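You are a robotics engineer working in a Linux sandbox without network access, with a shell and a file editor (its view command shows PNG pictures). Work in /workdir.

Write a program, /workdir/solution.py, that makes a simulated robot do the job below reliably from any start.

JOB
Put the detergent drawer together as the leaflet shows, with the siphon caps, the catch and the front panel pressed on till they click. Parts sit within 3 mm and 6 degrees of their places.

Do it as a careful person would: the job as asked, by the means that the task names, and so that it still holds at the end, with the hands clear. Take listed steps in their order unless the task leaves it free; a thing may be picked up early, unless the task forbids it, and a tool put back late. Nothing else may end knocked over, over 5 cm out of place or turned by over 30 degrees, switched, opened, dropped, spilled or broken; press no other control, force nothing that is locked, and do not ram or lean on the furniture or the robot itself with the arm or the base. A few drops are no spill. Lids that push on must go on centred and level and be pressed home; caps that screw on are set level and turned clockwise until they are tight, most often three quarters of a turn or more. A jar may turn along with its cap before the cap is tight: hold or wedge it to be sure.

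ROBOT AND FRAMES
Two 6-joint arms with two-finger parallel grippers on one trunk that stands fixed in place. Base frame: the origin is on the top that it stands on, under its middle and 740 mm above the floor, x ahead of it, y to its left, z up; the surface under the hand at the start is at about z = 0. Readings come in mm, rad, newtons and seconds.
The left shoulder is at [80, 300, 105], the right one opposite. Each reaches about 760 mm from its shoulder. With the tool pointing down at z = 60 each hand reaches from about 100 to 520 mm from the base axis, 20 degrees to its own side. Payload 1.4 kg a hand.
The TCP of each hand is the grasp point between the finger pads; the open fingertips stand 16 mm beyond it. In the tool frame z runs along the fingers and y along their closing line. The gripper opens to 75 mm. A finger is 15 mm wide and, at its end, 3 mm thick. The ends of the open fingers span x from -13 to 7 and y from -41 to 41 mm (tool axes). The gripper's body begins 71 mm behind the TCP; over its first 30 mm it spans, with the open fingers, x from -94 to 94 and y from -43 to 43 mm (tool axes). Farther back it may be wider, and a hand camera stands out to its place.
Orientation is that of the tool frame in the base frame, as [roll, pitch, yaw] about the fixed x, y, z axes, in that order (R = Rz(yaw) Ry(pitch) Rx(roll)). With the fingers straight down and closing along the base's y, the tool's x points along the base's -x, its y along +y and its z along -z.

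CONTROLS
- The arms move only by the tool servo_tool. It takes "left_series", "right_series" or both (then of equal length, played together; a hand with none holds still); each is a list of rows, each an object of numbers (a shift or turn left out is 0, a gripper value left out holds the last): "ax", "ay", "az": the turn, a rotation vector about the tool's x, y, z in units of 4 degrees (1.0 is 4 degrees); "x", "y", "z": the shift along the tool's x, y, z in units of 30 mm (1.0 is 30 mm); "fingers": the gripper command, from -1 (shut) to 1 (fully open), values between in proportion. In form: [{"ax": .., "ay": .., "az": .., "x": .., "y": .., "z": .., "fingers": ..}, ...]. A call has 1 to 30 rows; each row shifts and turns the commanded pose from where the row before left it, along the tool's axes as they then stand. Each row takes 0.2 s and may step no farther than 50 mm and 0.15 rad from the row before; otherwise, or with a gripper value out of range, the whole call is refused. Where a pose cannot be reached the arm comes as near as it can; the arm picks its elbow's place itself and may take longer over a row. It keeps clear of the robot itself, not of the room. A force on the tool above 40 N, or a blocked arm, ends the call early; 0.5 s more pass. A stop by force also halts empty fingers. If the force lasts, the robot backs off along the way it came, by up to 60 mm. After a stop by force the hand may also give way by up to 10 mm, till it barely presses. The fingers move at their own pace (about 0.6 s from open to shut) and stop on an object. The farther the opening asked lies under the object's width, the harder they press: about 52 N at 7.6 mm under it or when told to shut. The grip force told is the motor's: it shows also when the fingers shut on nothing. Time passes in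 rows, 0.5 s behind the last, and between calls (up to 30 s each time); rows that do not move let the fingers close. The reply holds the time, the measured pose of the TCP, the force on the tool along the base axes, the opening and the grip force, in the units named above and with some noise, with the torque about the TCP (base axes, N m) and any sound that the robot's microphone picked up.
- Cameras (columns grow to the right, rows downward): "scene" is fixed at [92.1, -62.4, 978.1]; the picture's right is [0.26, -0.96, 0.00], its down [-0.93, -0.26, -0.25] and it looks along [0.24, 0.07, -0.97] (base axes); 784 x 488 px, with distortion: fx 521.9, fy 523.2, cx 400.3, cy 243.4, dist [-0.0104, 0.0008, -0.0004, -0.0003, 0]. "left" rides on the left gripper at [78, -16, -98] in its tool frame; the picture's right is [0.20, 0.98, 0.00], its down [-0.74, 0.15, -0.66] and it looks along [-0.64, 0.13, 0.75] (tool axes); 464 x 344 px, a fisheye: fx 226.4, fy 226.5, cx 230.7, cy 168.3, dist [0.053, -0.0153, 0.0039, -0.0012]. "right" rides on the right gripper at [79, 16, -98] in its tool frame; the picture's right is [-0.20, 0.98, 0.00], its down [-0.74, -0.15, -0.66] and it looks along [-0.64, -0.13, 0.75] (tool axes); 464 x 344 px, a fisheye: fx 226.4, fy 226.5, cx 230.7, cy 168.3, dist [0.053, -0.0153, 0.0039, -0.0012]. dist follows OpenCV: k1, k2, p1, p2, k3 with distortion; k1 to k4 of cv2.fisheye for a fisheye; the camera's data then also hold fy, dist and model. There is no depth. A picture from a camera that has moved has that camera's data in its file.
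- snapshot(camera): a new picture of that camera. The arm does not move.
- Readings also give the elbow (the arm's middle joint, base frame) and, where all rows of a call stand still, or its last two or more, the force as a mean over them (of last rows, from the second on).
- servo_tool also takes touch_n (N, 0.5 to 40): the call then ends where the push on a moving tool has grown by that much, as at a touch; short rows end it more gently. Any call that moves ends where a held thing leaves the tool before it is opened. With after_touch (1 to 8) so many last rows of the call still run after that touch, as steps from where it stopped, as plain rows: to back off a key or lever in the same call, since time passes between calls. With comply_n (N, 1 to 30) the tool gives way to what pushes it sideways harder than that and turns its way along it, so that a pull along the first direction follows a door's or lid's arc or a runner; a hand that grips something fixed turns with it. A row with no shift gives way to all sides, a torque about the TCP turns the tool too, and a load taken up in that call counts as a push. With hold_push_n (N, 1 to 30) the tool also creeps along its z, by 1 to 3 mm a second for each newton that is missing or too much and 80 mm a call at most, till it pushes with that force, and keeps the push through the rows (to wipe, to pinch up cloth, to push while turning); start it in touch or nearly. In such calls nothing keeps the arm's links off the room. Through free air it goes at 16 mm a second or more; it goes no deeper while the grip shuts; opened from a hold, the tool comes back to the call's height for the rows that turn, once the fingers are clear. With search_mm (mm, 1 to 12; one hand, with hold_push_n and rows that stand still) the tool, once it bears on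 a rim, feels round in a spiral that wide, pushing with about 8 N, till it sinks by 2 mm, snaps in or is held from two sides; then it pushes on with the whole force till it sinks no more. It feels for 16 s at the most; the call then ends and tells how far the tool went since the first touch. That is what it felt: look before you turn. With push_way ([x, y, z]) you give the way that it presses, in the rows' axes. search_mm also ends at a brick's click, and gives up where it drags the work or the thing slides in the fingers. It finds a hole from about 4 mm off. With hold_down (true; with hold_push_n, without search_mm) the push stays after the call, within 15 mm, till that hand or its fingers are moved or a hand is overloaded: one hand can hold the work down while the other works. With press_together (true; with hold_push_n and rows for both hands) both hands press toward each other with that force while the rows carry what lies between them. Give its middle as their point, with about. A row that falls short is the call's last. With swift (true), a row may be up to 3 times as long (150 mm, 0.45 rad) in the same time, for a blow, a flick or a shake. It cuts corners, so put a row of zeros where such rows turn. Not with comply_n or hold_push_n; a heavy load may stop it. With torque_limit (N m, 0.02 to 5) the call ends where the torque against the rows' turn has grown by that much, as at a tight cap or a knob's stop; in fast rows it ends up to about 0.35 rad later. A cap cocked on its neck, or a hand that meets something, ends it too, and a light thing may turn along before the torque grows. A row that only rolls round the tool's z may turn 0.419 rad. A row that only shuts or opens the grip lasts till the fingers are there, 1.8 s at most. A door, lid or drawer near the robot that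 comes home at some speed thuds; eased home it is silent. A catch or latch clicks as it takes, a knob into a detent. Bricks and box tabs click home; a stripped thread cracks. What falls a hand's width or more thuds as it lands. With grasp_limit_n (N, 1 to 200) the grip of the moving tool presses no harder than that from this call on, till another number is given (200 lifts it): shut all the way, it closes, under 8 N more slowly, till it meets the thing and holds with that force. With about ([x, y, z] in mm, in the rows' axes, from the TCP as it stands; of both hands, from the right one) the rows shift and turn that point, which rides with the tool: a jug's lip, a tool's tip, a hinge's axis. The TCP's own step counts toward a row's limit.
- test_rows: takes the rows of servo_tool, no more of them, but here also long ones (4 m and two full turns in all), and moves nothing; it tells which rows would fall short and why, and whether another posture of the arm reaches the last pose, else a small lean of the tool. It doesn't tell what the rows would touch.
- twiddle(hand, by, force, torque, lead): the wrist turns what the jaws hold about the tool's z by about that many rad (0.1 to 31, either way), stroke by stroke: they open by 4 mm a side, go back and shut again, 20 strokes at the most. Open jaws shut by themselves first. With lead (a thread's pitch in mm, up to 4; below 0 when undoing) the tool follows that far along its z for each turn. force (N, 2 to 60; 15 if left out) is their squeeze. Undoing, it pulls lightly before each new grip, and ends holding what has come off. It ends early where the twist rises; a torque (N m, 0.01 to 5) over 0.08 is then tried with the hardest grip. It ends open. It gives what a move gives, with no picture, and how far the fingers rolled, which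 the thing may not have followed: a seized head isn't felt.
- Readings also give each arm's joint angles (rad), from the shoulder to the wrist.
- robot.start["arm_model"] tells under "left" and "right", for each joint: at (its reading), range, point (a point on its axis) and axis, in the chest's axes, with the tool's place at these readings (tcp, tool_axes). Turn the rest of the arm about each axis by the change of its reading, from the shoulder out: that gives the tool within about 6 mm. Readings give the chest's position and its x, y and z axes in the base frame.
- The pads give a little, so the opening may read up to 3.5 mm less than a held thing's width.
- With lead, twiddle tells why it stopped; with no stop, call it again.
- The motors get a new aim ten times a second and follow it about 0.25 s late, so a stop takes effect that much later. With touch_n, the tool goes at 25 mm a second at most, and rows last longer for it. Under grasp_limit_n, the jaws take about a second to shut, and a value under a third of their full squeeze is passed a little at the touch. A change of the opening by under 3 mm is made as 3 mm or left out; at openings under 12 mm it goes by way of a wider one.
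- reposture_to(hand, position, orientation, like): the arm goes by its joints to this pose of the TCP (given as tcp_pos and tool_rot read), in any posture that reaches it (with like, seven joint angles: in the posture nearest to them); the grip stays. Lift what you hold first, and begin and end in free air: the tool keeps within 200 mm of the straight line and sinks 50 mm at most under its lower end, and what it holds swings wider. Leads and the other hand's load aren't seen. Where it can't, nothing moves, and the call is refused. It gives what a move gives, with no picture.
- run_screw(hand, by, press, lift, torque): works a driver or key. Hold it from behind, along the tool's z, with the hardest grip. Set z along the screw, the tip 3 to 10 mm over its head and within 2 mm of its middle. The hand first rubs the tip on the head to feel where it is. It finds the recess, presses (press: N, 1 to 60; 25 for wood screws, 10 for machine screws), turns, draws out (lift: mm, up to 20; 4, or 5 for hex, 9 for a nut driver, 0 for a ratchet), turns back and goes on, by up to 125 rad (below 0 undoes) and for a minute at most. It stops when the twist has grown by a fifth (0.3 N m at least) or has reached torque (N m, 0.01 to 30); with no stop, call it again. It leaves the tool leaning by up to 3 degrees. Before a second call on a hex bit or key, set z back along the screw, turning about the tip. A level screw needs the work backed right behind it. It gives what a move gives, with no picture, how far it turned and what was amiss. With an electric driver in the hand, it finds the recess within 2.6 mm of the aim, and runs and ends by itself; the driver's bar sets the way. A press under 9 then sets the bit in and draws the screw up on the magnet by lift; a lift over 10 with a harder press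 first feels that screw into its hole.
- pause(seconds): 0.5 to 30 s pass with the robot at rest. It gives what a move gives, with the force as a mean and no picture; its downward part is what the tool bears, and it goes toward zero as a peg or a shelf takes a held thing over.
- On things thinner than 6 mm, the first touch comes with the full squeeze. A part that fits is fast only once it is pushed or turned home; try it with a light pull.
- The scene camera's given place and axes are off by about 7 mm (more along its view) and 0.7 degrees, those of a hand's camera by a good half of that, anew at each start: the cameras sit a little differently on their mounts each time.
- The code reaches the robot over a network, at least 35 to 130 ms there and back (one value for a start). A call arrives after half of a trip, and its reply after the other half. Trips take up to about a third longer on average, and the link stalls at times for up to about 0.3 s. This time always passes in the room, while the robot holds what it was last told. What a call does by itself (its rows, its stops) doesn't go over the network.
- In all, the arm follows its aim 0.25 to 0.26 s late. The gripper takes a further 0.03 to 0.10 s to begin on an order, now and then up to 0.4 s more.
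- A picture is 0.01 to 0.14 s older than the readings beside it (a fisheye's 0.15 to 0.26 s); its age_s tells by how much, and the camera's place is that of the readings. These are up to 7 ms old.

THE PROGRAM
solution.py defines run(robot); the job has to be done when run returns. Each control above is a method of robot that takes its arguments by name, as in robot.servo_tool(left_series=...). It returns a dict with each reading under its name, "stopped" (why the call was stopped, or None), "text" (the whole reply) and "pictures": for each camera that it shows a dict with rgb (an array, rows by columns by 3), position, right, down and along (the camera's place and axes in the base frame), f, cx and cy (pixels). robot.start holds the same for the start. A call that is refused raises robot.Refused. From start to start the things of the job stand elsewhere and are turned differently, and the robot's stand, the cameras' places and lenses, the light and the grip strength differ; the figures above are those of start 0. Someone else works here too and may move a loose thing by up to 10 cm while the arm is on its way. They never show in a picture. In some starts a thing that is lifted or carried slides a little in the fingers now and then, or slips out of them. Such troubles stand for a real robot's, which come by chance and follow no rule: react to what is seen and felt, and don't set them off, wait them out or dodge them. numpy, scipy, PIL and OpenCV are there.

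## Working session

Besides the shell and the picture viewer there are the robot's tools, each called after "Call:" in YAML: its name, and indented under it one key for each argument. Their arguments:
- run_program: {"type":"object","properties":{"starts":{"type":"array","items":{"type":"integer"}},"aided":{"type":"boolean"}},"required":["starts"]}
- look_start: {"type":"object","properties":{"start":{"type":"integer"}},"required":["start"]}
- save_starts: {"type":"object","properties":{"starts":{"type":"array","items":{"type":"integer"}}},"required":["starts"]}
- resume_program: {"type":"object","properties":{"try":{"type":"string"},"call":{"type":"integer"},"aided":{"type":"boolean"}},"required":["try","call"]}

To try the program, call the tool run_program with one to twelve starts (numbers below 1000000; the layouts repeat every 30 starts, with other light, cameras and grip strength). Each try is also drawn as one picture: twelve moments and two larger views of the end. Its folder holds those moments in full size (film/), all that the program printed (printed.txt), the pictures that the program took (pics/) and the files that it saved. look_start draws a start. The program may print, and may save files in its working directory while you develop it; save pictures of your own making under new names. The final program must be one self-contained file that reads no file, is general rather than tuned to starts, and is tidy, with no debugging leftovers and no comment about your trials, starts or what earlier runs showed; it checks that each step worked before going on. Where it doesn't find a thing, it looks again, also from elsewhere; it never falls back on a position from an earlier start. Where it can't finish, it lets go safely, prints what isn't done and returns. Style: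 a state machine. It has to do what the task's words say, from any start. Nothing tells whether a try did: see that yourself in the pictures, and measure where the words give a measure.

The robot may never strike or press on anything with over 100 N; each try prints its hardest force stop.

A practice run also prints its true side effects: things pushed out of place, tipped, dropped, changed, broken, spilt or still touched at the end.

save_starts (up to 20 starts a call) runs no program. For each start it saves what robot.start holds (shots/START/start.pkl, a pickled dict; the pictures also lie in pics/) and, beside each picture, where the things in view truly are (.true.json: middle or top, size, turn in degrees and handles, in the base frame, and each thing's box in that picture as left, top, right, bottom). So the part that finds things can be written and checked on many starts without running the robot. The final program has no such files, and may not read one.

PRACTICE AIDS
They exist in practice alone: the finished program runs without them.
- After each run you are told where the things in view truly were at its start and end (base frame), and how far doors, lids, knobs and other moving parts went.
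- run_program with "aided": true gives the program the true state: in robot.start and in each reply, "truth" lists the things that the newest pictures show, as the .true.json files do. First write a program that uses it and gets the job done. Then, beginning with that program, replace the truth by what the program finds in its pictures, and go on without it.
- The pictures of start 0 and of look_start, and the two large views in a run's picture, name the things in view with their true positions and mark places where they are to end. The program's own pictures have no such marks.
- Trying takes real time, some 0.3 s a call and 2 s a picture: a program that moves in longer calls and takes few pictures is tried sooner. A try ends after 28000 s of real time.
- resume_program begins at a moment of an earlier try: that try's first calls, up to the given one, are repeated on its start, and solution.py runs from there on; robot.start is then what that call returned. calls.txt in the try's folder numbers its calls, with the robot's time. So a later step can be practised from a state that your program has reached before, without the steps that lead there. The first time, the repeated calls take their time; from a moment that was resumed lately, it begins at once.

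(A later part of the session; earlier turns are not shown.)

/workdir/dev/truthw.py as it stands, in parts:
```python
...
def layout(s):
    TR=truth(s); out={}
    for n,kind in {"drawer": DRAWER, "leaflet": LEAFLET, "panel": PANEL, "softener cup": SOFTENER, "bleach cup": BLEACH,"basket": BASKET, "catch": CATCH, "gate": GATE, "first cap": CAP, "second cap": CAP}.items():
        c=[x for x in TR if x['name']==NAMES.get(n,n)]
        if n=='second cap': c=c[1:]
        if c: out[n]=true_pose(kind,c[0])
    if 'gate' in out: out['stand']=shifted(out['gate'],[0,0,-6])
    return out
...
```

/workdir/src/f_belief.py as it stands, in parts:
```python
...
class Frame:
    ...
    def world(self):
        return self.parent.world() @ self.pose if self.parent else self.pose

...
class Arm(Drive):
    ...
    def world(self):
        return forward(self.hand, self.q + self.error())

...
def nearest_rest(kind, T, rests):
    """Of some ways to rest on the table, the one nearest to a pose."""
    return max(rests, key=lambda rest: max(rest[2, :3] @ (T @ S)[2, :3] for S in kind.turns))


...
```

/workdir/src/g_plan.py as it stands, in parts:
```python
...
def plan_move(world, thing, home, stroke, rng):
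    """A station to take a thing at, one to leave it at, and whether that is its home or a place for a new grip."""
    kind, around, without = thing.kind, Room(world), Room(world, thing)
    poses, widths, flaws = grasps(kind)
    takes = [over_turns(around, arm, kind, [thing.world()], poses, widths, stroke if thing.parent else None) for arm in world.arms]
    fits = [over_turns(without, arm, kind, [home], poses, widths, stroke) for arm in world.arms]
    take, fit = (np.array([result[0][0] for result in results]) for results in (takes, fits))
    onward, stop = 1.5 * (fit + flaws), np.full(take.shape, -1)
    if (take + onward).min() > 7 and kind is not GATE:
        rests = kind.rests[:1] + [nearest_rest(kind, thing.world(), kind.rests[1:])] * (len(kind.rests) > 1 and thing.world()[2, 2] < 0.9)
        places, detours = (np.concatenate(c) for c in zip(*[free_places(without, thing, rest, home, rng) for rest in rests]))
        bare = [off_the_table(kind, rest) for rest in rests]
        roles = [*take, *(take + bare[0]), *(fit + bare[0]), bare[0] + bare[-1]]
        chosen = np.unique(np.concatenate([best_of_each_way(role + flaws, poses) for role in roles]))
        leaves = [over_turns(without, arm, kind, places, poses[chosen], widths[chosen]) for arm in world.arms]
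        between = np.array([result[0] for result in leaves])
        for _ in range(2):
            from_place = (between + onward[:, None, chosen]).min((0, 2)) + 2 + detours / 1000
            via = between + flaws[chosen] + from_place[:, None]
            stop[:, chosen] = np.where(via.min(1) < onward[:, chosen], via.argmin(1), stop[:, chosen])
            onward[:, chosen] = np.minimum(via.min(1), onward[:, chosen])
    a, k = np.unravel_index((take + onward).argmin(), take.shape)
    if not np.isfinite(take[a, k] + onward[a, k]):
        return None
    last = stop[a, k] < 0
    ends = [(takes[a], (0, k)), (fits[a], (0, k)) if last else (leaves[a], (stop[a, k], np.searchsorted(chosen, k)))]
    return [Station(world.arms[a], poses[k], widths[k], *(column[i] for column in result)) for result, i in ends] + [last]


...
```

```bash
cd /workdir; cat src/h_job.py
```

```text
# ---------------------------------------------------------------- the job

class Step:
    """A part, what it goes into, its place there, and how high above that it begins to fit closely."""

    def __init__(self, part, host, home, entry, clicks=False):
        self.part, self.host, self.home, self.entry, self.clicks = part, host, pose(None, home), entry, clicks


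STEPS = [Step("panel", "drawer", (0, -120.8, 0), RIM, True),
         Step("catch", "drawer", (36.45, 92.2, 34), RIM - 34, True),
         Step("gate", "drawer", (-29.5, 65.3, FLOOR), RIM - FLOOR),
         Step("basket", "drawer", (-29.5, -76.5, FLOOR), RIM - FLOOR),
         Step("bleach cup", "drawer", (36.5, 26.7, FLOOR), RIM - FLOOR),
         Step("softener cup", "drawer", (36.5, -61.5, FLOOR), RIM - FLOOR),
         Step("first cap", "bleach cup", (0, 0, 4.5), 28, True),
         Step("second cap", "softener cup", (0, 0, 4.5), 28, True)]

OVER_OWN_SIDE = np.array([-0.70, -0.25, 1.95, 1.2, 0.7, 1.8])
OVER_MIDDLE = np.array([0.63, 0, 1.4, 1.3, 1.32, 1.45])
ASIDE = PARKED - 0.6 * np.eye(6)[0]
HOVER = 4.0
PRESSES = (8, 13, 18, 23, 28, 32, 36)  # N
MOST_PLANS, MOST_TAPS, MOST_HALTS = 14, 12, 30

# The way of the panel's lower hook: outward, backward and upward from its place, and the panel's tilt. It comes down
# beside the drawer's plate, nudges that from the front, slips in behind it, and takes the drawer along till both fit.
HOOKING = [(10, -3.5, RIM + HOVER, 6), (10, -3.5, 37, 6), (10, 3.5, 37, 6), (-3, 6, 37, 6), (-4, 8, 33, 0), (-4, 8, 26, 0)]


class Job:
    """The state machine: each state is a method that returns the next one."""

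    def __init__(self, robot):
        self.world, self.rng = World(robot), np.random.default_rng(0)
        self.steps, self.undone = list(STEPS), []
        self.step = self.part = self.host = self.arm = self.helper = self.halted = None
        self.plans = self.taps = self.halts = 0

    def run(self):
        state = self.survey
        while state:
            try:
                state = state()
            except Halted as halt:
                print("halted:", halt)
                self.halted, self.halts = halt.arm, self.halts + 1
                state = self.recover if self.halts < MOST_HALTS else None
        for name in self.undone + [step.part for step in self.steps]:
            print("not done:", name)

    # -- moves that the states share

    def travel(self, arm, goal, width=None):
        """Takes an arm to a posture, over all that is in the way; false if there is no way."""
        if not arm.aim_known:
            arm.reset_aim()
        path = route(Room(self.world), arm, goal, OPEN if self.world.load(arm) is None else round(arm.width), self.rng)
        if path is not None:
            arm.follow(path, width)
        return path is not None

    def park(self, arm):
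        if np.abs(arm.q - ASIDE).max() > 0.1:
            self.travel(arm, ASIDE, 0)

    def go_over(self, tool, width):
        """Takes the working hand high above a tool pose; false if there is no way."""
        arm, held = self.arm, self.part.held()
        self.park(self.world.other(arm))
        return self.travel(arm, ladder(Room(self.world), arm, tool, width)[-1], None if held else width)

    def descend(self, tool, width):
        """Comes down briskly from high above a tool pose."""
        above = ladder(Room(self.world), self.arm, tool, width)
        self.arm.follow(above[::-2] + above[:1], None if self.part.held() else width)

    def rise(self, arm):
        arm.follow(ladder(Room(self.world), arm, arm.tool.world(), round(arm.width))[1:])

    def shun(self, tool):
        """Makes later plans keep away from the posture for a tool pose."""
        self.arm.shunned.append(self.arm.joints_for(tool))

    def view(self, arms, points, distances=(200, 300), judge=lambda rays: rays[:, 2]):
        """Brings the camera of one of these arms to see the points; returns that arm, or None."""
        room = Room(self.world)
        views = [(cost, q, arm) for arm in arms for cost, q in viewpoints(room, arm, points, distances, self.rng, judge)]
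        return next((arm for _, q, arm in sorted(views, key=lambda view: view[0]) if self.travel(arm, q, 0)), None)

    def around(self, point):
        return [t for t in self.world.things.values() if t is self.part or np.linalg.norm((t.middle() - point)[:2]) < 150 + t.kind.shape.radius]

    def come_down(self, goal, height, watched, tolerance, helper=None):
        """Brings the tool to this height over its goal, looking and correcting; false if the goal moves or is missed."""
        arm, first = self.arm, goal()
        run_up = arm.run_up(shifted(first, height * EZ))
        for extra in (2.5 * (arm.gain > 0.7), 0, 0, 0):
            arm.approach(arm.joints_for(shifted(goal(), (height + extra) * EZ)), run_up)
            for camera in (arm, helper) if helper else (arm,):
                self.world.look(camera, watched)
            if not self.part.known or np.linalg.norm(goal()[:3, 3] - first[:3, 3]) > 12 or self.part.held() and not self.holds():
                return False
            if self.beside(goal()) < tolerance:
                return True
        return self.beside(goal()) < 3

    def beside(self, goal):
        """How far the fingertips, or the foot of what they hold, are from being straight over their goal."""
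        corners = self.part.kind.shape.hull.corners
        points = apply(self.part.pose, corners[corners[:, 2] < 1]) if self.part.held() else tip_points(20)[::8]
        return np.linalg.norm((apply(self.arm.tool.world(), points) - apply(goal, points))[:, :2], axis=1).max()

    def glide(self, start, end, pace):
        """Moves the tool along the line between two poses, by so many mm a row."""
        move = offset(inv(start) @ end)
        shares = np.linspace(0, 1, int(np.linalg.norm(move * [1, 1, 1, 120, 120, 120]) / pace) + 2)[1:]
        self.arm.glide(self.arm.joints_for(np.array([start @ nudge(move * share) for share in shares])))

    def sink(self, goal, height, pace):
        """Lowers the tool to this height over its goal; returns the height that it gets to."""
        self.glide(shifted(goal, self.height_over(goal) * EZ), shifted(goal, height * EZ), pace)
        return self.height_over(goal)

    def height_over(self, goal):
        return apply(self.arm.tool.world(), PAD)[2] - apply(goal, PAD)[2]

    def opening(self, tool):
        """The widest useful opening that fits at a tool pose, or None."""
        room, q = Room(self.world), self.arm.joints_for(tool)
        gaps = {width: room.near_gap(self.arm, q, width) for width in np.minimum(self.width + np.array([20, 14, 10, 7]), OPEN)}
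        return next((width for width, gap in gaps.items() if gap > min(max(gaps.values()) - 0.1, 0) and gap > -2), None)

    def holds(self):
        return max(self.width - 4.5, 0.8) < self.arm.width < self.width + 3

    def place(self):
        """Where the part is to be left."""
        return self.host.world() @ self.seat if self.final else self.leave.place

    def tool_at_place(self):
        return self.place() @ inv(self.part.pose)

    def tool_hooking(self, outward, backward, upward, tilt):
        """The tool's pose for a point on the way of the panel's lower hook."""
        hook = pose(None, (72 * self.side, 0, 0))
        moved = pose(about(EY, tilt * self.side), (outward * self.side, backward, upward))
        return self.place() @ hook @ moved @ inv(hook) @ inv(self.part.pose)

    def room_at(self, tool):
        """Above zero if the arm can have this tool pose with what it holds."""
        arm, q = self.arm, self.arm.joints_for(tool)
        return min(100 * leeway(q), Room(self.world).near_gap(arm, q, round(arm.width)) + 3, own_gap(arm.hand, q) + 3)

    # -- the states

    def survey(self):
        """Looks over the table from both hands and from above."""
        world = self.world
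        for arm in world.arms:
            arm.follow([raised(arm.q, arm.q[1] + 0.25), OVER_OWN_SIDE], 0)
        for camera in (None, *world.arms):
            world.look(camera)
        for arm in world.arms:
            arm.follow([OVER_MIDDLE])
            world.look(arm)
            arm.follow([ASIDE])
        world.look()
        return self.search

    def search(self):
        """Looks from elsewhere for what is missing."""
        world = self.world
        wanted = [self.part] if self.part else list(world.things.values())
        spots = np.array(grid((420, 160), (-150, 150, -450, 450), [20])) + self.rng.normal(size=(8, 3)) * [30, 30, 0]
        if self.part:
            spots = np.vstack([self.part.middle() * [1, 1, 0] + 20 * EZ] * 2 + [spots])
            spots = spots[np.argsort(np.linalg.norm(spots - spots[0], axis=1))][:6]
            for arm in world.arms:
                self.park(arm)
            world.look()
        for spot in spots:
            if all(thing.known for thing in wanted):
                break
            world.look(self.view(world.arms, spot[None], (280, 380)))
        return self.plan if self.part else self.next_step

    def next_step(self):
        if not self.steps:
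            return self.finish
        self.step, self.plans = self.steps[0], 0
        self.part, self.host = self.world.things[self.step.part], self.world.things[self.step.host]
        for arm in self.world.arms:
            arm.shunned = []
        return self.plan if self.host.known and (self.host.fitted or self.host is self.world.drawer) else self.give_up

    def give_up(self):
        self.undone.append(self.steps.pop(0).part)
        return self.next_step

    def plan(self):
        """Chooses the arm and the grip, and whether the part has to be set down for a new grip."""
        part, home = self.part, self.step.home
        self.plans += 1 if part.known else 3
        if self.plans > MOST_PLANS:
            return self.give_up
        if not part.known:
            return self.search
        if not part.oriented:
            return self.find_ribs
        plan = plan_move(self.world, part, self.host.world() @ home, self.host.kind.shape.high[2] - home[2, 3] + 12, self.rng)
        if plan is None:
            return self.inspect
        self.take, self.leave, self.final = plan
        self.arm, self.grasp, self.width = self.take.arm, self.take.grasp, self.take.width
        self.seat, self.taps, self.helper = inv(self.host.world()) @ self.leave.place, 0, None
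        part.turn_over(inv(part.world()) @ self.take.place)
        return self.reach

    def inspect(self):
        """Has a closer look at the part and at what stands round it."""
        self.world.look(self.view(self.world.arms, apply(self.part.world(), self.part.kind.surface)))
        return self.plan

    def find_ribs(self):
        """Finds out which end of the catch has the ribs."""
        world, part = self.world, self.part
        middle = pose(None, part.kind.shape.middle)
        ways = [middle @ pose(about(EX, angle)) @ inv(middle) for angle in (0, 90, 180, 270)]
        scores, rays_used = np.zeros(4), np.zeros((1, 3))
        for _ in range(4):
            T = part.world()
            lying, along = abs(T[2, 0]) > 0.9, T[:3, 1] if abs(T[2, 1]) < 0.7 else T[:3, 2]
            arm = self.view(world.arms, apply(T, part.kind.surface), (150, 240), lambda rays: (rays @ rays_used.T > 0.985).sum(1)
                            + (5 * rays[:, 2] if lying else 4 * np.abs(rays[:, 2] + 0.65) - 2 * np.abs(rays @ along)))
            world.look(arm, [part])
            if not part.known:
                return self.plan
            if apart(part.kind, T, part.world()) > 12:
                scores[:] = 0
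            if arm and world.seen(part):
                rays_used = np.vstack([rays_used, unit(part.middle() - arm.camera.world()[:3, 3])])
                scores = np.maximum(scores, [ribbing(world.view, part.within(arm.camera)[0] @ way) for way in ways])
            if scores.max() > max(0.8, 2 * np.sort(scores)[-2]):
                break
        else:
            scores += [0.8 * ((part.world() @ way)[2, 2] < -0.9) for way in ways]
        T = part.world() @ ways[scores.argmax()]
        if scores.argmax():
            part.lay(levelled(part.kind, T, nearest_rest(part.kind, T, part.kind.rests)), 1.5, 2)
        part.oriented = True
        return self.plan

    def reach(self):
        """Goes over the part and makes sure that it is still there."""
        world, part = self.world, self.part
        before = part.world()
        if not self.go_over(before @ self.grasp, OPEN):
            self.shun(before @ self.grasp)
            return self.plan
        world.look(self.arm, self.around(part.middle()))
        if not world.seen(part):
            return self.inspect
        return self.grip if part.oriented and apart(part.kind, before, part.world()) < 12 else self.plan

    def grip(self):
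        """Comes down round the part, shuts the fingers and lifts it."""
        world, arm, part = self.world, self.arm, self.part

        def goal():
            return part.world() @ self.grasp

        width = self.opening(goal())
        if width is None:
            return self.plan
        self.descend(shifted(goal(), (self.take.stroke + 6) * EZ), width)
        if self.come_down(goal, self.take.stroke - 2, [part], 1.6) and part.oriented:
            self.sink(goal(), 0.3, 5)
            world.look(arm, [part])
            if 1 < self.height_over(goal()) < 12:
                self.sink(goal(), -0.3, 2)
            if abs(self.height_over(goal())) < 3 and self.beside(goal()) < 4:
                arm.fingers(max(self.width - 8, 0))
                if self.holds():
                    part.pinch(arm, self.grasp)
                    self.rise(arm)
                    return self.carry
                arm.fingers(width)
            self.shun(goal())
            part.unsettle(3, 5)
        self.rise(arm)
        world.look(arm, [part])
        return self.plan

    def carry(self):
        """Takes the part over its place, and sees whether it can still be left there."""
        world, arm, part = self.world, self.arm, self.part
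        world.look(arm, [part])
        before = self.tool_at_place()
        if self.holds() and self.room_at(before) > 0 and self.go_over(before, round(arm.width)):
            part.unsettle(0.5, 1)
            world.look(arm, self.around(self.place()[:3, 3]))
            free = self.final or Room(world).gap(apply(self.place(), part.kind.surface), 7) > -0.5
            if self.holds() and free and self.room_at(self.tool_at_place()) > 0:
                if np.linalg.norm(self.tool_at_place()[:3, 3] - before[:3, 3]) > 15:
                    return self.carry
                return self.watch if self.final else self.set_down
        return self.put_away if self.holds() else self.lose

    def put_away(self):
        """Gives up the place that was planned for the part in the hand, and finds it one on the table."""
        self.shun(self.tool_at_place())
        self.plans += 1
        self.leave, self.final = plan_set_down(self.world, self.arm, self.part, self.width, self.rng), False
        if self.leave is None or self.plans > 2 * MOST_PLANS:
            return self.lower_here
        return self.carry

    def lower_here(self):
        """Lowers the part onto whatever is below it."""
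        arm = self.arm
        gap = Room(self.world).gap(apply(arm.tool.world(), np.vstack([self.world.load(arm), tip_points(OPEN)])), 2)
        self.sink(shifted(arm.tool.world(), -gap * EZ), 0, 5)
        return self.release

    def set_down(self):
        """Stands or lays the part on the table."""
        self.descend(shifted(self.tool_at_place(), 20 * EZ), round(self.arm.width))
        self.come_down(self.tool_at_place, 9, [self.part], 3)
        if not self.holds():
            return self.lose
        self.sink(self.tool_at_place(), -2, 2.5)
        return self.release

    def watch(self):
        """Comes down near the seat, and has the other hand's camera watch from the side."""
        world, arm, part = self.world, self.arm, self.part
        self.descend(shifted(self.tool_at_place(), (self.step.entry + (26 if part.kind is CAP else 16)) * EZ), round(arm.width))
        own = unit((part.middle() - arm.camera.world()[:3, 3]) * [1, 1, 0])
        points = apply(shifted(part.world(), -12 * EZ), part.kind.surface)
        self.helper = self.view([world.other(arm)], points, (200, 330), lambda rays: 2 * (rays @ own) ** 2 + 2 * (rays[:, 2] + 0.6) ** 2)
        if self.helper:
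            world.look(self.helper, [part, self.host])
        return self.hook if part.kind is PANEL else self.enter

    def enter(self):
        """Lines the part up and tries its seat lightly; each time a little farther off the aim."""
        aside = about(EZ, 137.5 * self.taps)[:, 0] * 0.55 * np.sqrt(max(self.taps - 1, 0))

        def goal():
            return shifted(self.tool_at_place(), aside)

        if not self.come_down(goal, self.step.entry + HOVER, [self.part, self.host], 0.9, self.helper):
            return self.start_over
        if self.sink(goal(), self.step.entry - 8, 2.5) < self.step.entry - 2.2:
            return self.lower
        self.taps += 1
        self.world.drawer.unsettle(0.5, 0.3)
        self.part.unsettle(0.3, 0.7)
        return self.enter if self.taps < MOST_TAPS else self.start_over

    def hook(self):
        """Hooks the panel over one end of the drawer's plate, then levels it over the other end."""
        world, arm, rooms = self.world, self.arm, {}
        for self.side in (1, -1):
            low = self.tool_hooking(*HOOKING[1])
            corner = apply(low @ self.part.pose, grid([85 * self.side], (-20, 10), [0]))
            rooms[self.side] = min(self.room_at(low), Room(world, world.drawer).gap(corner, 7), 10) + self.rng.random()
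        self.side = max(rooms, key=rooms.get)
        self.glide(arm.tool.world(), shifted(self.tool_hooking(*HOOKING[0]), 10 * EZ), 8)
        if not self.come_down(lambda: self.tool_hooking(*HOOKING[0]), 0, [self.part], 1.5, self.helper):
            return self.start_over
        way = [self.tool_hooking(*point) for point in HOOKING]
        for start, end in zip(way, way[1:]):
            self.glide(start, end, 2.5)
            if self.height_over(end) > 4.5:
                break
        world.drawer.unsettle(5, 2)
        world.look(arm, [self.part])
        self.taps += 2
        return self.lower if self.height_over(way[-1]) < 4.5 else self.start_over

    def start_over(self):
        """Lifts the part clear of its seat for another try."""
        self.taps += 1
        self.world.drawer.unsettle(2, 1)
        self.part.unsettle(1, 2)
        self.rise(self.arm)
        return self.carry if self.taps < MOST_TAPS else self.put_away

    def lower(self):
        """Slides the part down its seat."""
        tool = self.arm.tool.world()
        height = self.sink(shifted(tool, -self.height_over(self.tool_at_place()) * EZ), -3, 3)
        if not self.holds():
            return self.lose
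        if height > 5:
            self.taps += 2
            return self.start_over
        return self.press if self.step.clicks else self.release

    def press(self):
        """Pushes the part straight down, harder and harder, until it clicks."""
        arm = self.arm
        rest, tool = arm.aim, arm.tool.world()
        per_newton = arm.bending(PAD, -tool[2, :3]) + 0.1 * (arm.joints_for(shifted(tool, -EZ)) - arm.q)
        force = 0
        for more in PRESSES:
            if arm.clicked:
                break
            arm.play([rest + f * per_newton for f in np.linspace(force, more, 3)[1:]])
            force = more
        arm.play([rest + f * per_newton for f in np.linspace(force, 0, 4)[1:]])
        if arm.clicked:
            return self.release
        self.taps += 3
        return self.start_over

    def release(self):
        """Lets go and draws the hand up."""
        world, arm, part = self.world, self.arm, self.part
        arm.relax()
        if self.final:
            world.drawer.unsettle(1.5, 0.7)
            world.look(arm, [part])
            part.put(self.host, self.seat, spread(1.5, 2))
            part.fitted = True
        else:
            part.lay(levelled(part.kind, part.world(), nearest_rest(part.kind, part.world(), part.kind.rests)), 3, 4)
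        arm.fingers(self.opening(arm.tool.world()) or self.width + 8)
        self.rise(arm)
        world.drawer.unsettle(0.5, 0.3)
        world.look(arm, [part])
        return self.check if self.final else self.plan

    def check(self):
        """Sees whether the part sits where it belongs; what has clicked does."""
        world, part = self.world, self.part
        seen = world.seen(part)
        if not self.step.clicks and (self.helper or not seen):
            world.look(self.helper or self.view(world.arms, apply(part.world(), part.kind.surface)), [part])
        error = offset(inv(self.seat) @ part.pose)
        part.fitted = self.step.clicks or np.linalg.norm(error[:3]) < 2.6 and np.linalg.norm(error[3:]) < 5 * DEG
        if not part.fitted:
            return self.plan
        self.steps.pop(0)
        return self.next_step

    def lose(self):
        """The part has left the fingers."""
        self.part.move_to(None)
        self.part.known = False
        self.rise(self.arm)
        return self.search

    def recover(self):
        """After a halt: gets clear, with the part if it is still held, and avoids that posture from now on."""
        arm = self.halted
        arm.shunned.append(arm.q)
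        if self.part and self.part.parent is arm.tool:
            if not self.holds():
                return self.lose
            if self.final and self.step.clicks and arm.clicked:
                return self.release
            self.taps += 3
            return self.start_over
        self.rise(arm)
        if not self.part:
            return self.search
        if self.part.held():
            return self.start_over
        return self.check if self.part.fitted and self.steps[:1] == [self.step] else self.inspect if self.steps else self.finish

    def finish(self):
        for arm in self.world.arms:
            self.park(arm)
        self.world.look()


def run(robot):
    Job(robot).run()
```

```bash
cd /workdir; cat dev/fake.py dev/trace.py dev/guard.py dev/truthw.py dev/lib.py dev/tr.sh dev/ov.py dev/rl.py dev/rw.py dev/replay.py
```

```text
"kinematic stand-in with perfect sight, to test the logic on whole layouts"
from truthw import *
import re
class Fake:
    class Refused(Exception): pass
    def __init__(s,n):
        s.start=start(n); s.r=dict(s.start); s.rows=s.calls=s.pics=0
        s.T={h:pose(Rotation.from_euler('xyz',s.r[h+'_tool_rot']).as_matrix(),s.r[h+'_tcp_pos']) for h in HANDS}; s.q={h:inverse(h,s.T[h]) for h in HANDS}
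    def put(s,h):
        T=forward(h,s.q[h]); s.r[h+'_tcp_pos']=T[:3,3].tolist(); s.r[h+'_tool_rot']=Rotation.from_matrix(T[:3,:3]).as_euler('xyz').tolist()
    def servo_tool(s,**k):
        s.r=dict(s.r,stopped=None,text='heard: snap' if s.state=='press' else ''); s.calls+=1
        for h in HANDS:
            for r in k.get(h+'_series',[]):
                v=np.array([r.get(a,0) for a in('x','y','z','ax','ay','az')])*np.r_[[30]*3,[4*DEG]*3]; assert np.linalg.norm(v[:3])<50 and np.linalg.norm(v[3:])<.15
                s.T[h]=s.T[h]@nudge(v); s.rows+=1; a=inverse(h,s.T[h]); assert leeway(a)>-.01,a
                s.q[h]=np.clip(s.q[h],a+SAG-PLAY,a+SAG+PLAY)
                if 'fingers' in r:
                    w=(r['fingers']+1)*37.6; J=s.job
                    s.r[h+'_gripper_width']=max(w,J.take.width-1) if s.state=='grip' and J.arm.hand==h else w
            s.put(h)
        return s.r
def look(W,arm=None,only=None):
    W.looks+=1; W.robot.pics+=1
    for t in W.known(): t.look=W.looks
World.look=look
import builtins
def ribbing(view,T):
    ribbing.n=getattr(ribbing,'n',-1)+1; return 2.0*(ribbing.n%4==0)
Job.find_ribs.__globals__['ribbing']=ribbing
def simulate(n,verbose=False):
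    f=Fake(n); J=Job(f); f.job=J; W=J.world; L=layout(n)
    if 'leaflet' not in L: L['leaflet']=pose(about(EZ,-90),[560,-300,0])
    for name,T in L.items():
        if name=='gate': W.gate.known=True
        else: W.things[name].lay(T,1,1)
    state=J.survey; out=[]; t=time.time()
    for i in range(400):
        if not state: break
        f.state=state.__name__
        if verbose: print(f.state,J.part and J.part.name,f.rows)
        if f.state in('inspect','search','recover','give_up','put_away','start_over','lose','lower_here') and J.part: out.append(f.state+':'+J.part.name)
        try: state=state()
        except Halted as e: out.append('HALT %s %s %s'%(f.state,J.part and J.part.name,e)); break
        if f.state=='reach' and state.__name__=='plan': out.append('noway:'+J.part.name)
        if f.state=='grip' and state.__name__=='plan': out.append('nogrip:'+J.part.name)
        if f.state=='watch' and not J.helper: out.append('nohelper:'+J.part.name)
    print(n,'rows',f.rows,'calls',f.calls,'pics',f.pics,'sim %.0f'%(f.rows*.2+f.calls*.6),'cpu %.0f'%(time.time()-t),*out,flush=True)
if __name__=='__main__':
    for n in eval(sys.argv[1]): simulate(n,len(sys.argv)>2)


# ---- development only: tracing
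import pickle as _pk, time as _tm, os as _os
_os.makedirs('ov', exist_ok=True)
_LOG = open('log.pkl', 'wb'); _FULL = open('trace.txt', 'w'); _N = [0, 0.0, _tm.process_time()]
np.set_printoptions(linewidth=200, suppress=True, precision=2)
def say(*a, loud=False):
    line = '[%d %.0fs] ' % (_N[0], _N[1]) + ' '.join(str(x) for x in a); _FULL.write(line + '\n'); _FULL.flush()
    if loud: print(line)
def six(v): return np.r_[v[:3], v[3:] / DEG].round(2)
class _Logged:
    def __init__(s, robot): s._r = robot; s.start, s.Refused = robot.start, robot.Refused; _pk.dump(('start', {}, robot.start), _LOG)
    def __getattr__(s, name):
        def call(**k):
            r = getattr(s._r, name)(**k); _N[0] += 1; _N[1] = r.get('time_s', _N[1]); _pk.dump((name, k, r), _LOG); _LOG.flush()
            if name == 'snapshot': _truth[:] = r.get('truth', [])
            else:
                extra = [l for l in r['text'].splitlines() if not l.startswith(('time_s', 'left', 'right', 'chest'))]
                h = k.get('hand') or ('left' if 'left_series' in k else 'right')
                say('   ', name[:5], h[0], len(k.get(h + '_series', [])), 'rows', r[h + '_tcp_pos'], 'F', r[h + '_contact_force'], 'w', r[h + '_gripper_width'], r[h + '_finger_force'], r['stopped'] or '', *extra)
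            return r
        return call
def _overlay(W, z=2):
    v = W.view; im = cv2.resize(v.rgb[:, :, ::-1], None, fx=z, fy=z, interpolation=cv2.INTER_CUBIC); back = inv(W.camera.world())
    for t in W.known():
        if W.seen(t) or t in _tried:
            try: o = Outline(v, t.kind.shape, t.kind.colour, back @ t.world(), t.world()[2, :3], [(a, back @ b, c) for a, b, c in W.screens(t, t.world())])
            except Exception: continue
            for u in o.uv: cv2.circle(im, tuple(int(a) for a in ((u + .5) * z - .5) * 16), 10, (0, 255, 0) if W.seen(t) else (0, 0, 255), -1, cv2.LINE_AA, 4)
    im = im[::-1, ::-1].copy() if v.fisheye else im
    cv2.putText(im, '%d' % _N[0], (5, 25), 0, 0.9, (0, 255, 255), 2); return im
_tried, _notes, _truth = [], [], []
def _wrap(cls, name, after):
    inner = getattr(cls, name)
    def outer(self, *a, **k):
        r = inner(self, *a, **k); after(self, r, *a, **k); return r
    outer.__name__ = name; setattr(cls, name, outer)
_NAMES = {'drawer':'detergent drawer','leaflet':'detergent drawer leaflet','panel':'drawer front panel','basket':'tablet basket','catch':'release catch','gate':'liquid gate','first cap':'siphon cap','second cap':'siphon cap'}
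def _versus(t):
    c = [x for x in _truth if x['name'] == _NAMES.get(t.name, t.name)]
    if not c or t.kind is LEAFLET: return ''
    m = t.middle(); x = min(c, key=lambda x: np.linalg.norm(m - x['centre'])); T = t.world()
    return '%s(%.0f %.0f %.0f t%.0f/%.0f y%.0f/%.0f)' % (t.name.split()[0], *(m - x['centre']), np.arccos(np.clip(T[2, 2], -1, 1)) / DEG, x['tilt'], np.arctan2(T[1, 0], T[0, 0]) / DEG, x['yaw'])
def _dump(W):
    names = {id(t): n for n, t in W.things.items()}; names.update({id(a.tool): a.hand for a in W.arms})
    return dict(cov=W.belief.cov.copy(), overhead=W.overhead.pose, arms=[(a.q, a.errors.copy(), a.width, a.tool.pose, a.camera.pose) for a in W.arms],
                things={n: ({k: v for k, v in vars(t).items() if k not in ('belief', 'parent', 'kind')}, names.get(id(t.parent))) for n, t in W.things.items()}, looks=W.looks)
_look0 = World.look
def _look1(W, arm=None, only=None):
    _pk.dump(('belief', dict(arm=arm and arm.hand, only=only and [t.name for t in only], n=_N[0] + 1), _dump(W)), _LOG); return _look0(W, arm, only)
World.look = _look1
def _looked(W, r, arm=None, only=None):
    say('  look', arm.hand if arm else 'scene', ' '.join(_notes), ' '.join('%s:MISS(%.2f)' % (t.name, t.score) for t in set(_tried) if not W.seen(t)), '| unknown:', *[t.name for t in W.things.values() if not t.known])
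    if _truth: say('    vs truth', *[_versus(t) for t in W.things.values() if W.seen(t) or t in _tried])
    if OVERLAYS: cv2.imwrite('ov/%04d.jpg' % _N[0], _overlay(W))
    del _tried[:], _notes[:]
OVERLAYS = globals().get('OVERLAYS', False)
_wrap(World, 'look', _looked)
_wrap(World, 'follow', lambda W, r, t: r or _tried.append(t))
_wrap(World, 'fuse', lambda W, r, s, f, c, sh: _notes.append('%s:%.2f/%.0f%%/x%.0f' % (getattr(f, 'name', 'fingers').split()[0], s.score, 100 * s.seen, W.surprise)))
def _off(J, r, goal, height):
    T = J.arm.tool.world(); g = shifted(goal, height * EZ); pt = apply(J.part.pose, [0, 0, 0]) if J.part.held() else PAD
    sl = J.part.within(J.host)[1] if J.part.held() else J.arm.tool.within(J.part)[1]
    say('  off %.2f' % r, (apply(T, pt) - apply(g, pt)).round(2), (turn_of(T[:3, :3] @ g[:3, :3].T) / DEG).round(2), 'sd', six(np.sqrt(np.diag(sl @ J.world.belief.cov @ sl.T))), 'lead', (J.arm.lead * 1000).round(), 'inhand', six(offset(J.part.pose @ J.grasp)) if J.part.held() else '')
_wrap(Job, 'off_goal', _off)
_wrap(Job, 'sink', lambda J, r, d, s: say('  sink %.1f went %.1f' % (d, r), 'vs seat', six(offset(inv(J.place()) @ J.part.world())) if J.part.held() else ''))
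_KINDS = {n: v for n, v in list(globals().items()) if isinstance(v, Kind)}
class _Saver(_pk.Pickler):
    def persistent_id(s, o):
        if isinstance(o, _Logged): return 'robot'
        if isinstance(o, View): return 'none'
        if isinstance(o, Kind): return next(n for n, v in _KINDS.items() if v is o)
        if isinstance(o, Step): return 'step:' + o.part
        if isinstance(o, type) and globals().get(o.__name__) is o: return o.__name__
class _Loader(_pk.Unpickler):
    def persistent_load(s, n): return s.robot if n == 'robot' else None if n == 'none' else next(x for x in _ALL if x.part == n[5:]) if n.startswith('step:') else globals()[n]
def load_job(path, robot):
    l = _Loader(open(path, 'rb')); l.robot = robot; return l.load()
_ALL = globals().get('_ALL', STEPS)
_os.makedirs('jobs', exist_ok=True)
def _state(name):
    inner = getattr(Job, name)
    def outer(J):
        _Saver(open('jobs/%d_%s.pkl' % (_N[0], name), 'wb')).dump(J)
        say(name, J.part.name if J.part else '', 'cpu %.0f' % (_tm.process_time() - _N[2]), loud=name in ('recover', 'search', 'inspect', 'give_up', 'finish'))
        r = inner(J)
        if name == 'plan' and r.__name__ == 'reach':
            tl = lambda st: '%+d' % round(np.degrees(np.arccos(-(st.place @ st.grasp)[2, 2])) * np.sign((st.place @ st.grasp)[2, 0] + 1e-9))
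            say('plan', J.part.name, J.arm.hand, 'w', J.take.width, 'pad', apply(J.take.grasp, PAD).round(), tl(J.take), tl(J.leave), J.part.middle().round(), 'final' if J.final else J.leave.place[:3, 3].round(), loud=True)
        if name == 'check': say('checked', J.part.name, 'tries', J.tries, six(offset(inv(J.seat) @ J.part.pose)), J.arm.heard[:60], loud=True)
        return r
    outer.__name__ = name; setattr(Job, name, outer)
for _n, _f in list(vars(Job).items()):
    if callable(_f) and _f.__code__.co_argcount == 1 and _n not in ('run', 'holds', 'place', 'tool_at_place') and _f.__name__ == _n and _f.__code__.co_name != 'outer' and _f.__code__.co_firstlineno >= Job.survey.__code__.co_firstlineno * (Job.survey.__code__.co_name != 'outer'): _state(_n)
_plain_run = run
def run(robot):
    if 'RESUME' not in globals(): return _plain_run(_Logged(robot))
    folder, n, state = RESUME; _N[0] = n
    J = load_job('/workdir/runs/%s/jobs/%d_%s.pkl' % (folder, n, state), _Logged(robot))
    J.survey = globals().get('resumed', lambda J: lambda: getattr(J, state))(J); J.run()


# ---- development only: watchdog
import faulthandler as _fh, time as _time, sys as _sys
_inner_run = run
class _Guarded:
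    def __init__(s, robot, limit):
        s._r, s._end = robot, _time.time() + limit
        s.start, s.Refused = robot.start, robot.Refused
    def __getattr__(s, name):
        def call(**k):
            if _time.time() > s._end: raise SystemExit('watchdog: whole run too long')
            _fh.dump_traceback_later(400, exit=True, file=_sys.__stderr__)
            r = getattr(s._r, name)(**k)
            _fh.dump_traceback_later(150, exit=True, file=_sys.__stderr__)
            return r
        return call
def run(robot):
    _fh.dump_traceback_later(150, exit=True, file=_sys.__stderr__)
    try: _inner_run(_Guarded(robot, globals().get('LIMIT', 600)))
    finally: _fh.cancel_dump_traceback_later()
"a World filled from the true poses of a layout"
from lib import *
from cam import truth,start
def true_pose(kind,x):
    if kind is LEAFLET: R=about(EZ,x['yaw']); return pose(R,np.r_[x['centre'][:2],0]-R@[0,96,0])
    if kind is GATE: R=about(EZ,x['yaw']); return pose(R,np.r_[x['centre'][:2],6])
    rest=kind.rests[1 if x['tilt']>45 else 0]
    return pose(about(EZ,x['yaw']),np.r_[x['centre'][:2],0])@rest
def layout(s):
    TR=truth(s); out={}
    for n,kind in {"drawer": DRAWER, "leaflet": LEAFLET, "panel": PANEL, "softener cup": SOFTENER, "bleach cup": BLEACH,"basket": BASKET, "catch": CATCH, "gate": GATE, "first cap": CAP, "second cap": CAP}.items():
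        c=[x for x in TR if x['name']==NAMES.get(n,n)]
        if n=='second cap': c=c[1:]
        if c: out[n]=true_pose(kind,c[0])
    if 'gate' in out: out['stand']=shifted(out['gate'],[0,0,-6])
    return out
def make(s):
    class R: start=globals()['start'](s)
    W=World(R())
    for n,T in layout(s).items():
        if n=='gate': W.gate.known=True
        else: W.things[n].lay(T,1,1)
    return W
import pickle,time,sys,json,glob,os
for f in sorted(glob.glob('/workdir/src/*.py')): exec(compile(open(f).read(),f,'exec'))
np.set_printoptions(linewidth=200,suppress=True,precision=2)
from sheet import sheet
def overlay(W,z=2):
    v=W.view; im=cv2.resize(v.rgb[:,:,::-1],None,fx=z,fy=z,interpolation=cv2.INTER_CUBIC)
    for t in W.known():
        T=t.within(W.camera)[0]
        try: o=Outline(v,t.kind.shape,t.kind.colour,T,t.world()[2,:3],[(a,inv(W.camera.world())@b,c) for a,b,c in W.screens(t,t.world())])
        except Exception as e: continue
        for u in o.uv: cv2.circle(im,tuple(int(a) for a in((u+.5)*z-.5)*16),10,(0,255,0) if W.seen(t) else (0,0,255),-1,cv2.LINE_AA,4)
    return im[::-1,::-1].copy() if v.fisheye else im
NAMES={'drawer':'detergent drawer','leaflet':'detergent drawer leaflet','panel':'drawer front panel','basket':'tablet basket','catch':'release catch','gate':'liquid gate','first cap':'siphon cap','second cap':'siphon cap'}
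def versus(W,truth):
    out=[]
    for n,t in W.things.items():
        c=[x for x in truth if x['name']==NAMES.get(n,n)]
        if not t.known: out.append(n+':?'); continue
        if not c: continue
        m=t.middle(); x=min(c,key=lambda x:np.linalg.norm(m-x['centre'])); tilt=np.degrees(np.arccos(np.clip(t.world()[2,2],-1,1)))
        out.append(f"{n}:{np.linalg.norm((m-x['centre'])[:2]):.0f}"+('' if abs(tilt-x['tilt'])<10 else ' TILT')+f"({t.score:.2f}{'*' if W.seen(t) else ''})")
    return ' '.join(out)
#!/bin/bash
# tr.sh run from to [exclude-regex] [width]
awk -v a=$2 -v b=$3 '{n=substr($1,2)+0; if(n>=a&&n<=b) print}' /workdir/runs/$1/trace.txt | grep -vE "${4:-zzzz}" | sed -E 's/ +/ /g; s/ \| unknown:$//; s/ stops so far: [0-9]+//; s/ cpu [0-9]+//' | cut -c1-${5:-200}
"ov.py run n n n ...: overlays side by side"
import sys,glob,cv2,numpy as np
d=glob.glob('/workdir/runs/'+sys.argv[1])[0]; ims=[cv2.imread('%s/ov/%04d.jpg'%(d,int(n))) for n in sys.argv[2:]]
ims=[cv2.resize(i,(928,688)) if i.shape[1]!=928 else i for i in ims]
n=2 if len(ims)<5 else 3
while len(ims)%n: ims.append(ims[0]*0)
im=np.vstack([np.hstack(ims[i:i+n]) for i in range(0,len(ims),n)])
if n==3: im=cv2.resize(im,None,fx=2/3,fy=2/3,interpolation=cv2.INTER_AREA)
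cv2.imwrite('/workdir/view/a.png',im)
"reading a run's log"
import pickle,glob
def load(run):
    f=open(glob.glob('/workdir/runs/'+run+'*/log.pkl')[0] if '/' not in run else run,'rb'); out=[]
    while True:
        try: out.append(pickle.load(f))
        except Exception: break
    calls=[c for c in out if c[0]!='belief']; beliefs={c[1]['n']:c for c in out if c[0]=='belief'}
    return calls,beliefs
"a World restored from a run's belief dump before picture n"
from lib import *
from rl import load
def restore(C,B,n,W=None):
    class R:
        start=C[0][2]
        def snapshot(s,camera): return C[s.n][2]
    if W is None: W=World(R())
    W.robot.n=n; _,k,d=B[n]; W.belief.cov=d['cov'].copy(); W.overhead.pose=d['overhead']; W.looks=d['looks']
    for a,(q,e,w,t,c) in zip(W.arms,d['arms']): a.q,a.errors,a.width,a.tool.pose,a.camera.pose=q,e.copy(),w,t,c
    par={**W.things,**{a.hand:a.tool for a in W.arms}}
    for name,(v,p) in d['things'].items(): vars(W.things[name]).update(v); W.things[name].parent=par.get(p)
    arm=next((a for a in W.arms if a.hand==k['arm']),None); only=k['only'] and [W.things[x] for x in k['only']]
    return W,arm,only
def setview(W,C,n,arm):
    W.view=View(list(C[n][2]['pictures'].values())[0]); W.camera=arm.camera if arm else W.overhead
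"replay.py run [last call]: runs /workdir/solution.py on a run's logged replies, in /tmp/replay"
import sys,os,shutil
sys.path[:0]=['/workdir','/workdir/dev']
from rl import load
C,B=load(sys.argv[1]); last=int(sys.argv[2]) if len(sys.argv)>2 else len(C)-1
d='/tmp/replay/'+sys.argv[1]; shutil.rmtree(d,ignore_errors=True); os.makedirs(d); os.chdir(d)
import solution
class R:
    start=C[0][2]; n=0
    class Refused(Exception): pass
    def __getattr__(s,name):
        def call(**k):
            R.n+=1
            if R.n>last or C[R.n][0]!=name: raise SystemExit('ends at %d'%R.n)
            return C[R.n][2]
        return call
solution.run(R())
```

```bash
cd /workdir; python3 - <<'E'
import re
p='src/g_plan.py'; s=open(p).read()
s=s.replace("""        rests = kind.rests[:1] + [nearest_rest(kind, thing.world(), kind.rests[1:])] * (len(kind.rests) > 1 and thing.world()[2, 2] < 0.9)
""","""        rests = kind.rests[:1]
        if thing.world()[2, 2] < 0.9:
            rests.append(nearest_rest(kind, thing.world(), kind.rests))
""")
open(p,'w').write(s)
E
cd dev; (timeout 550 python3 fake.py 'range(0,15)' > /tmp/f1.txt 2>&1 &); timeout 550 python3 fake.py 'range(15,30)' > /tmp/f2.txt 2>&1; sleep 10; cut -c1-400 /tmp/f1.txt /tmp/f2.txt
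```

```text
0 rows 1750 calls 180 pics 107 sim 458 cpu 11
1 rows 1716 calls 190 pics 114 sim 457 cpu 9
2 rows 1914 calls 206 pics 123 sim 506 cpu 10
3 rows 1669 calls 178 pics 107 sim 441 cpu 8
4 rows 1741 calls 191 pics 112 sim 463 cpu 9 nohelper:gate
5 rows 1508 calls 174 pics 104 sim 406 cpu 7 nohelper:gate
6 rows 1307 calls 144 pics 95 sim 348 cpu 21 nohelper:first cap inspect:second cap inspect:second cap inspect:second cap inspect:second cap inspect:second cap inspect:second cap inspect:second cap inspect:second cap inspect:second cap inspect:second cap inspect:second cap inspect:second cap inspect:second cap inspect:second cap give_up:second cap
7 rows 1803 calls 193 pics 115 sim 476 cpu 7
8 rows 1566 calls 162 pics 98 sim 410 cpu 5 nohelper:panel
9 rows 1452 calls 162 pics 97 sim 388 cpu 5 nohelper:gate
10 rows 1623 calls 176 pics 102 sim 430 cpu 6 nohelper:panel nohelper:catch nohelper:gate
11 rows 1603 calls 176 pics 105 sim 426 cpu 5 nohelper:first cap
15 rows 1724 calls 181 pics 108 sim 453 cpu 10
16 rows 1782 calls 192 pics 115 sim 472 cpu 9
17 rows 1237 calls 141 pics 80 sim 332 cpu 6 nohelper:catch nohelper:gate nohelper:bleach cup nohelper:softener cup nohelper:second cap
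18 rows 1520 calls 175 pics 105 sim 409 cpu 7 nohelper:catch
19 rows 1426 calls 158 pics 93 sim 380 cpu 7 nohelper:catch nohelper:basket nohelper:first cap
20 rows 1642 calls 178 pics 107 sim 435 cpu 8
21 rows 1574 calls 173 pics 104 sim 419 cpu 8 nohelper:softener cup
22 rows 1515 calls 164 pics 98 sim 401 cpu 6 nohelper:basket
23 rows 1411 calls 150 pics 93 sim 372 cpu 4
24 rows 1469 calls 160 pics 92 sim 390 cpu 5 nohelper:panel nohelper:gate nohelper:softener cup
25 rows 1504 calls 162 pics 97 sim 398 cpu 5 nohelper:softener cup
26 rows 1714 calls 189 pics 111 sim 456 cpu 7 nohelper:gate
27 rows 1571 calls 164 pics 100 sim 413 cpu 5
28 rows 1568 calls 175 pics 101 sim 419 cpu 6 nohelper:basket nohelper:softener cup
29 rows 1579 calls 163 pics 97 sim 414 cpu 5 nohelper:softener cup
```

```bash
cd /workdir/dev; sleep 20; tail -3 /tmp/f1.txt | cut -c1-300; python3 - <<'E'
from truthw import *
L=layout(6)
for n,T in L.items(): print(n,T[:3,3].round(),T[2,2].round(2),np.degrees(np.arctan2(T[1,0],T[0,0])).round())
E
```

```text
12 rows 1796 calls 191 pics 115 sim 474 cpu 6
13 rows 2593 calls 338 pics 193 sim 721 cpu 15 give_up:panel noway:basket nohelper:second cap
14 rows 1552 calls 163 pics 101 sim 408 cpu 5
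drawer [330. 193.   0.] 1.0 -99.0
leaflet [614. 167.   0.] 1.0 -91.0
panel [301. 455.   0.] 1.0 -103.0
softener cup [543. -14.   0.] 1.0 -118.0
bleach cup [393. 356.   0.] 1.0 -177.0
basket [546. 416.   0.] 1.0 98.0
catch [384.  28.   0.] 1.0 -99.0
gate [ 398. -110.    6.] 1.0 -90.0
first cap [272.  34.   0.] 1.0 -69.0
second cap [570.  97.  11.] 0.07 -121.0
stand [ 398. -110.    0.] 1.0 -90.0
```

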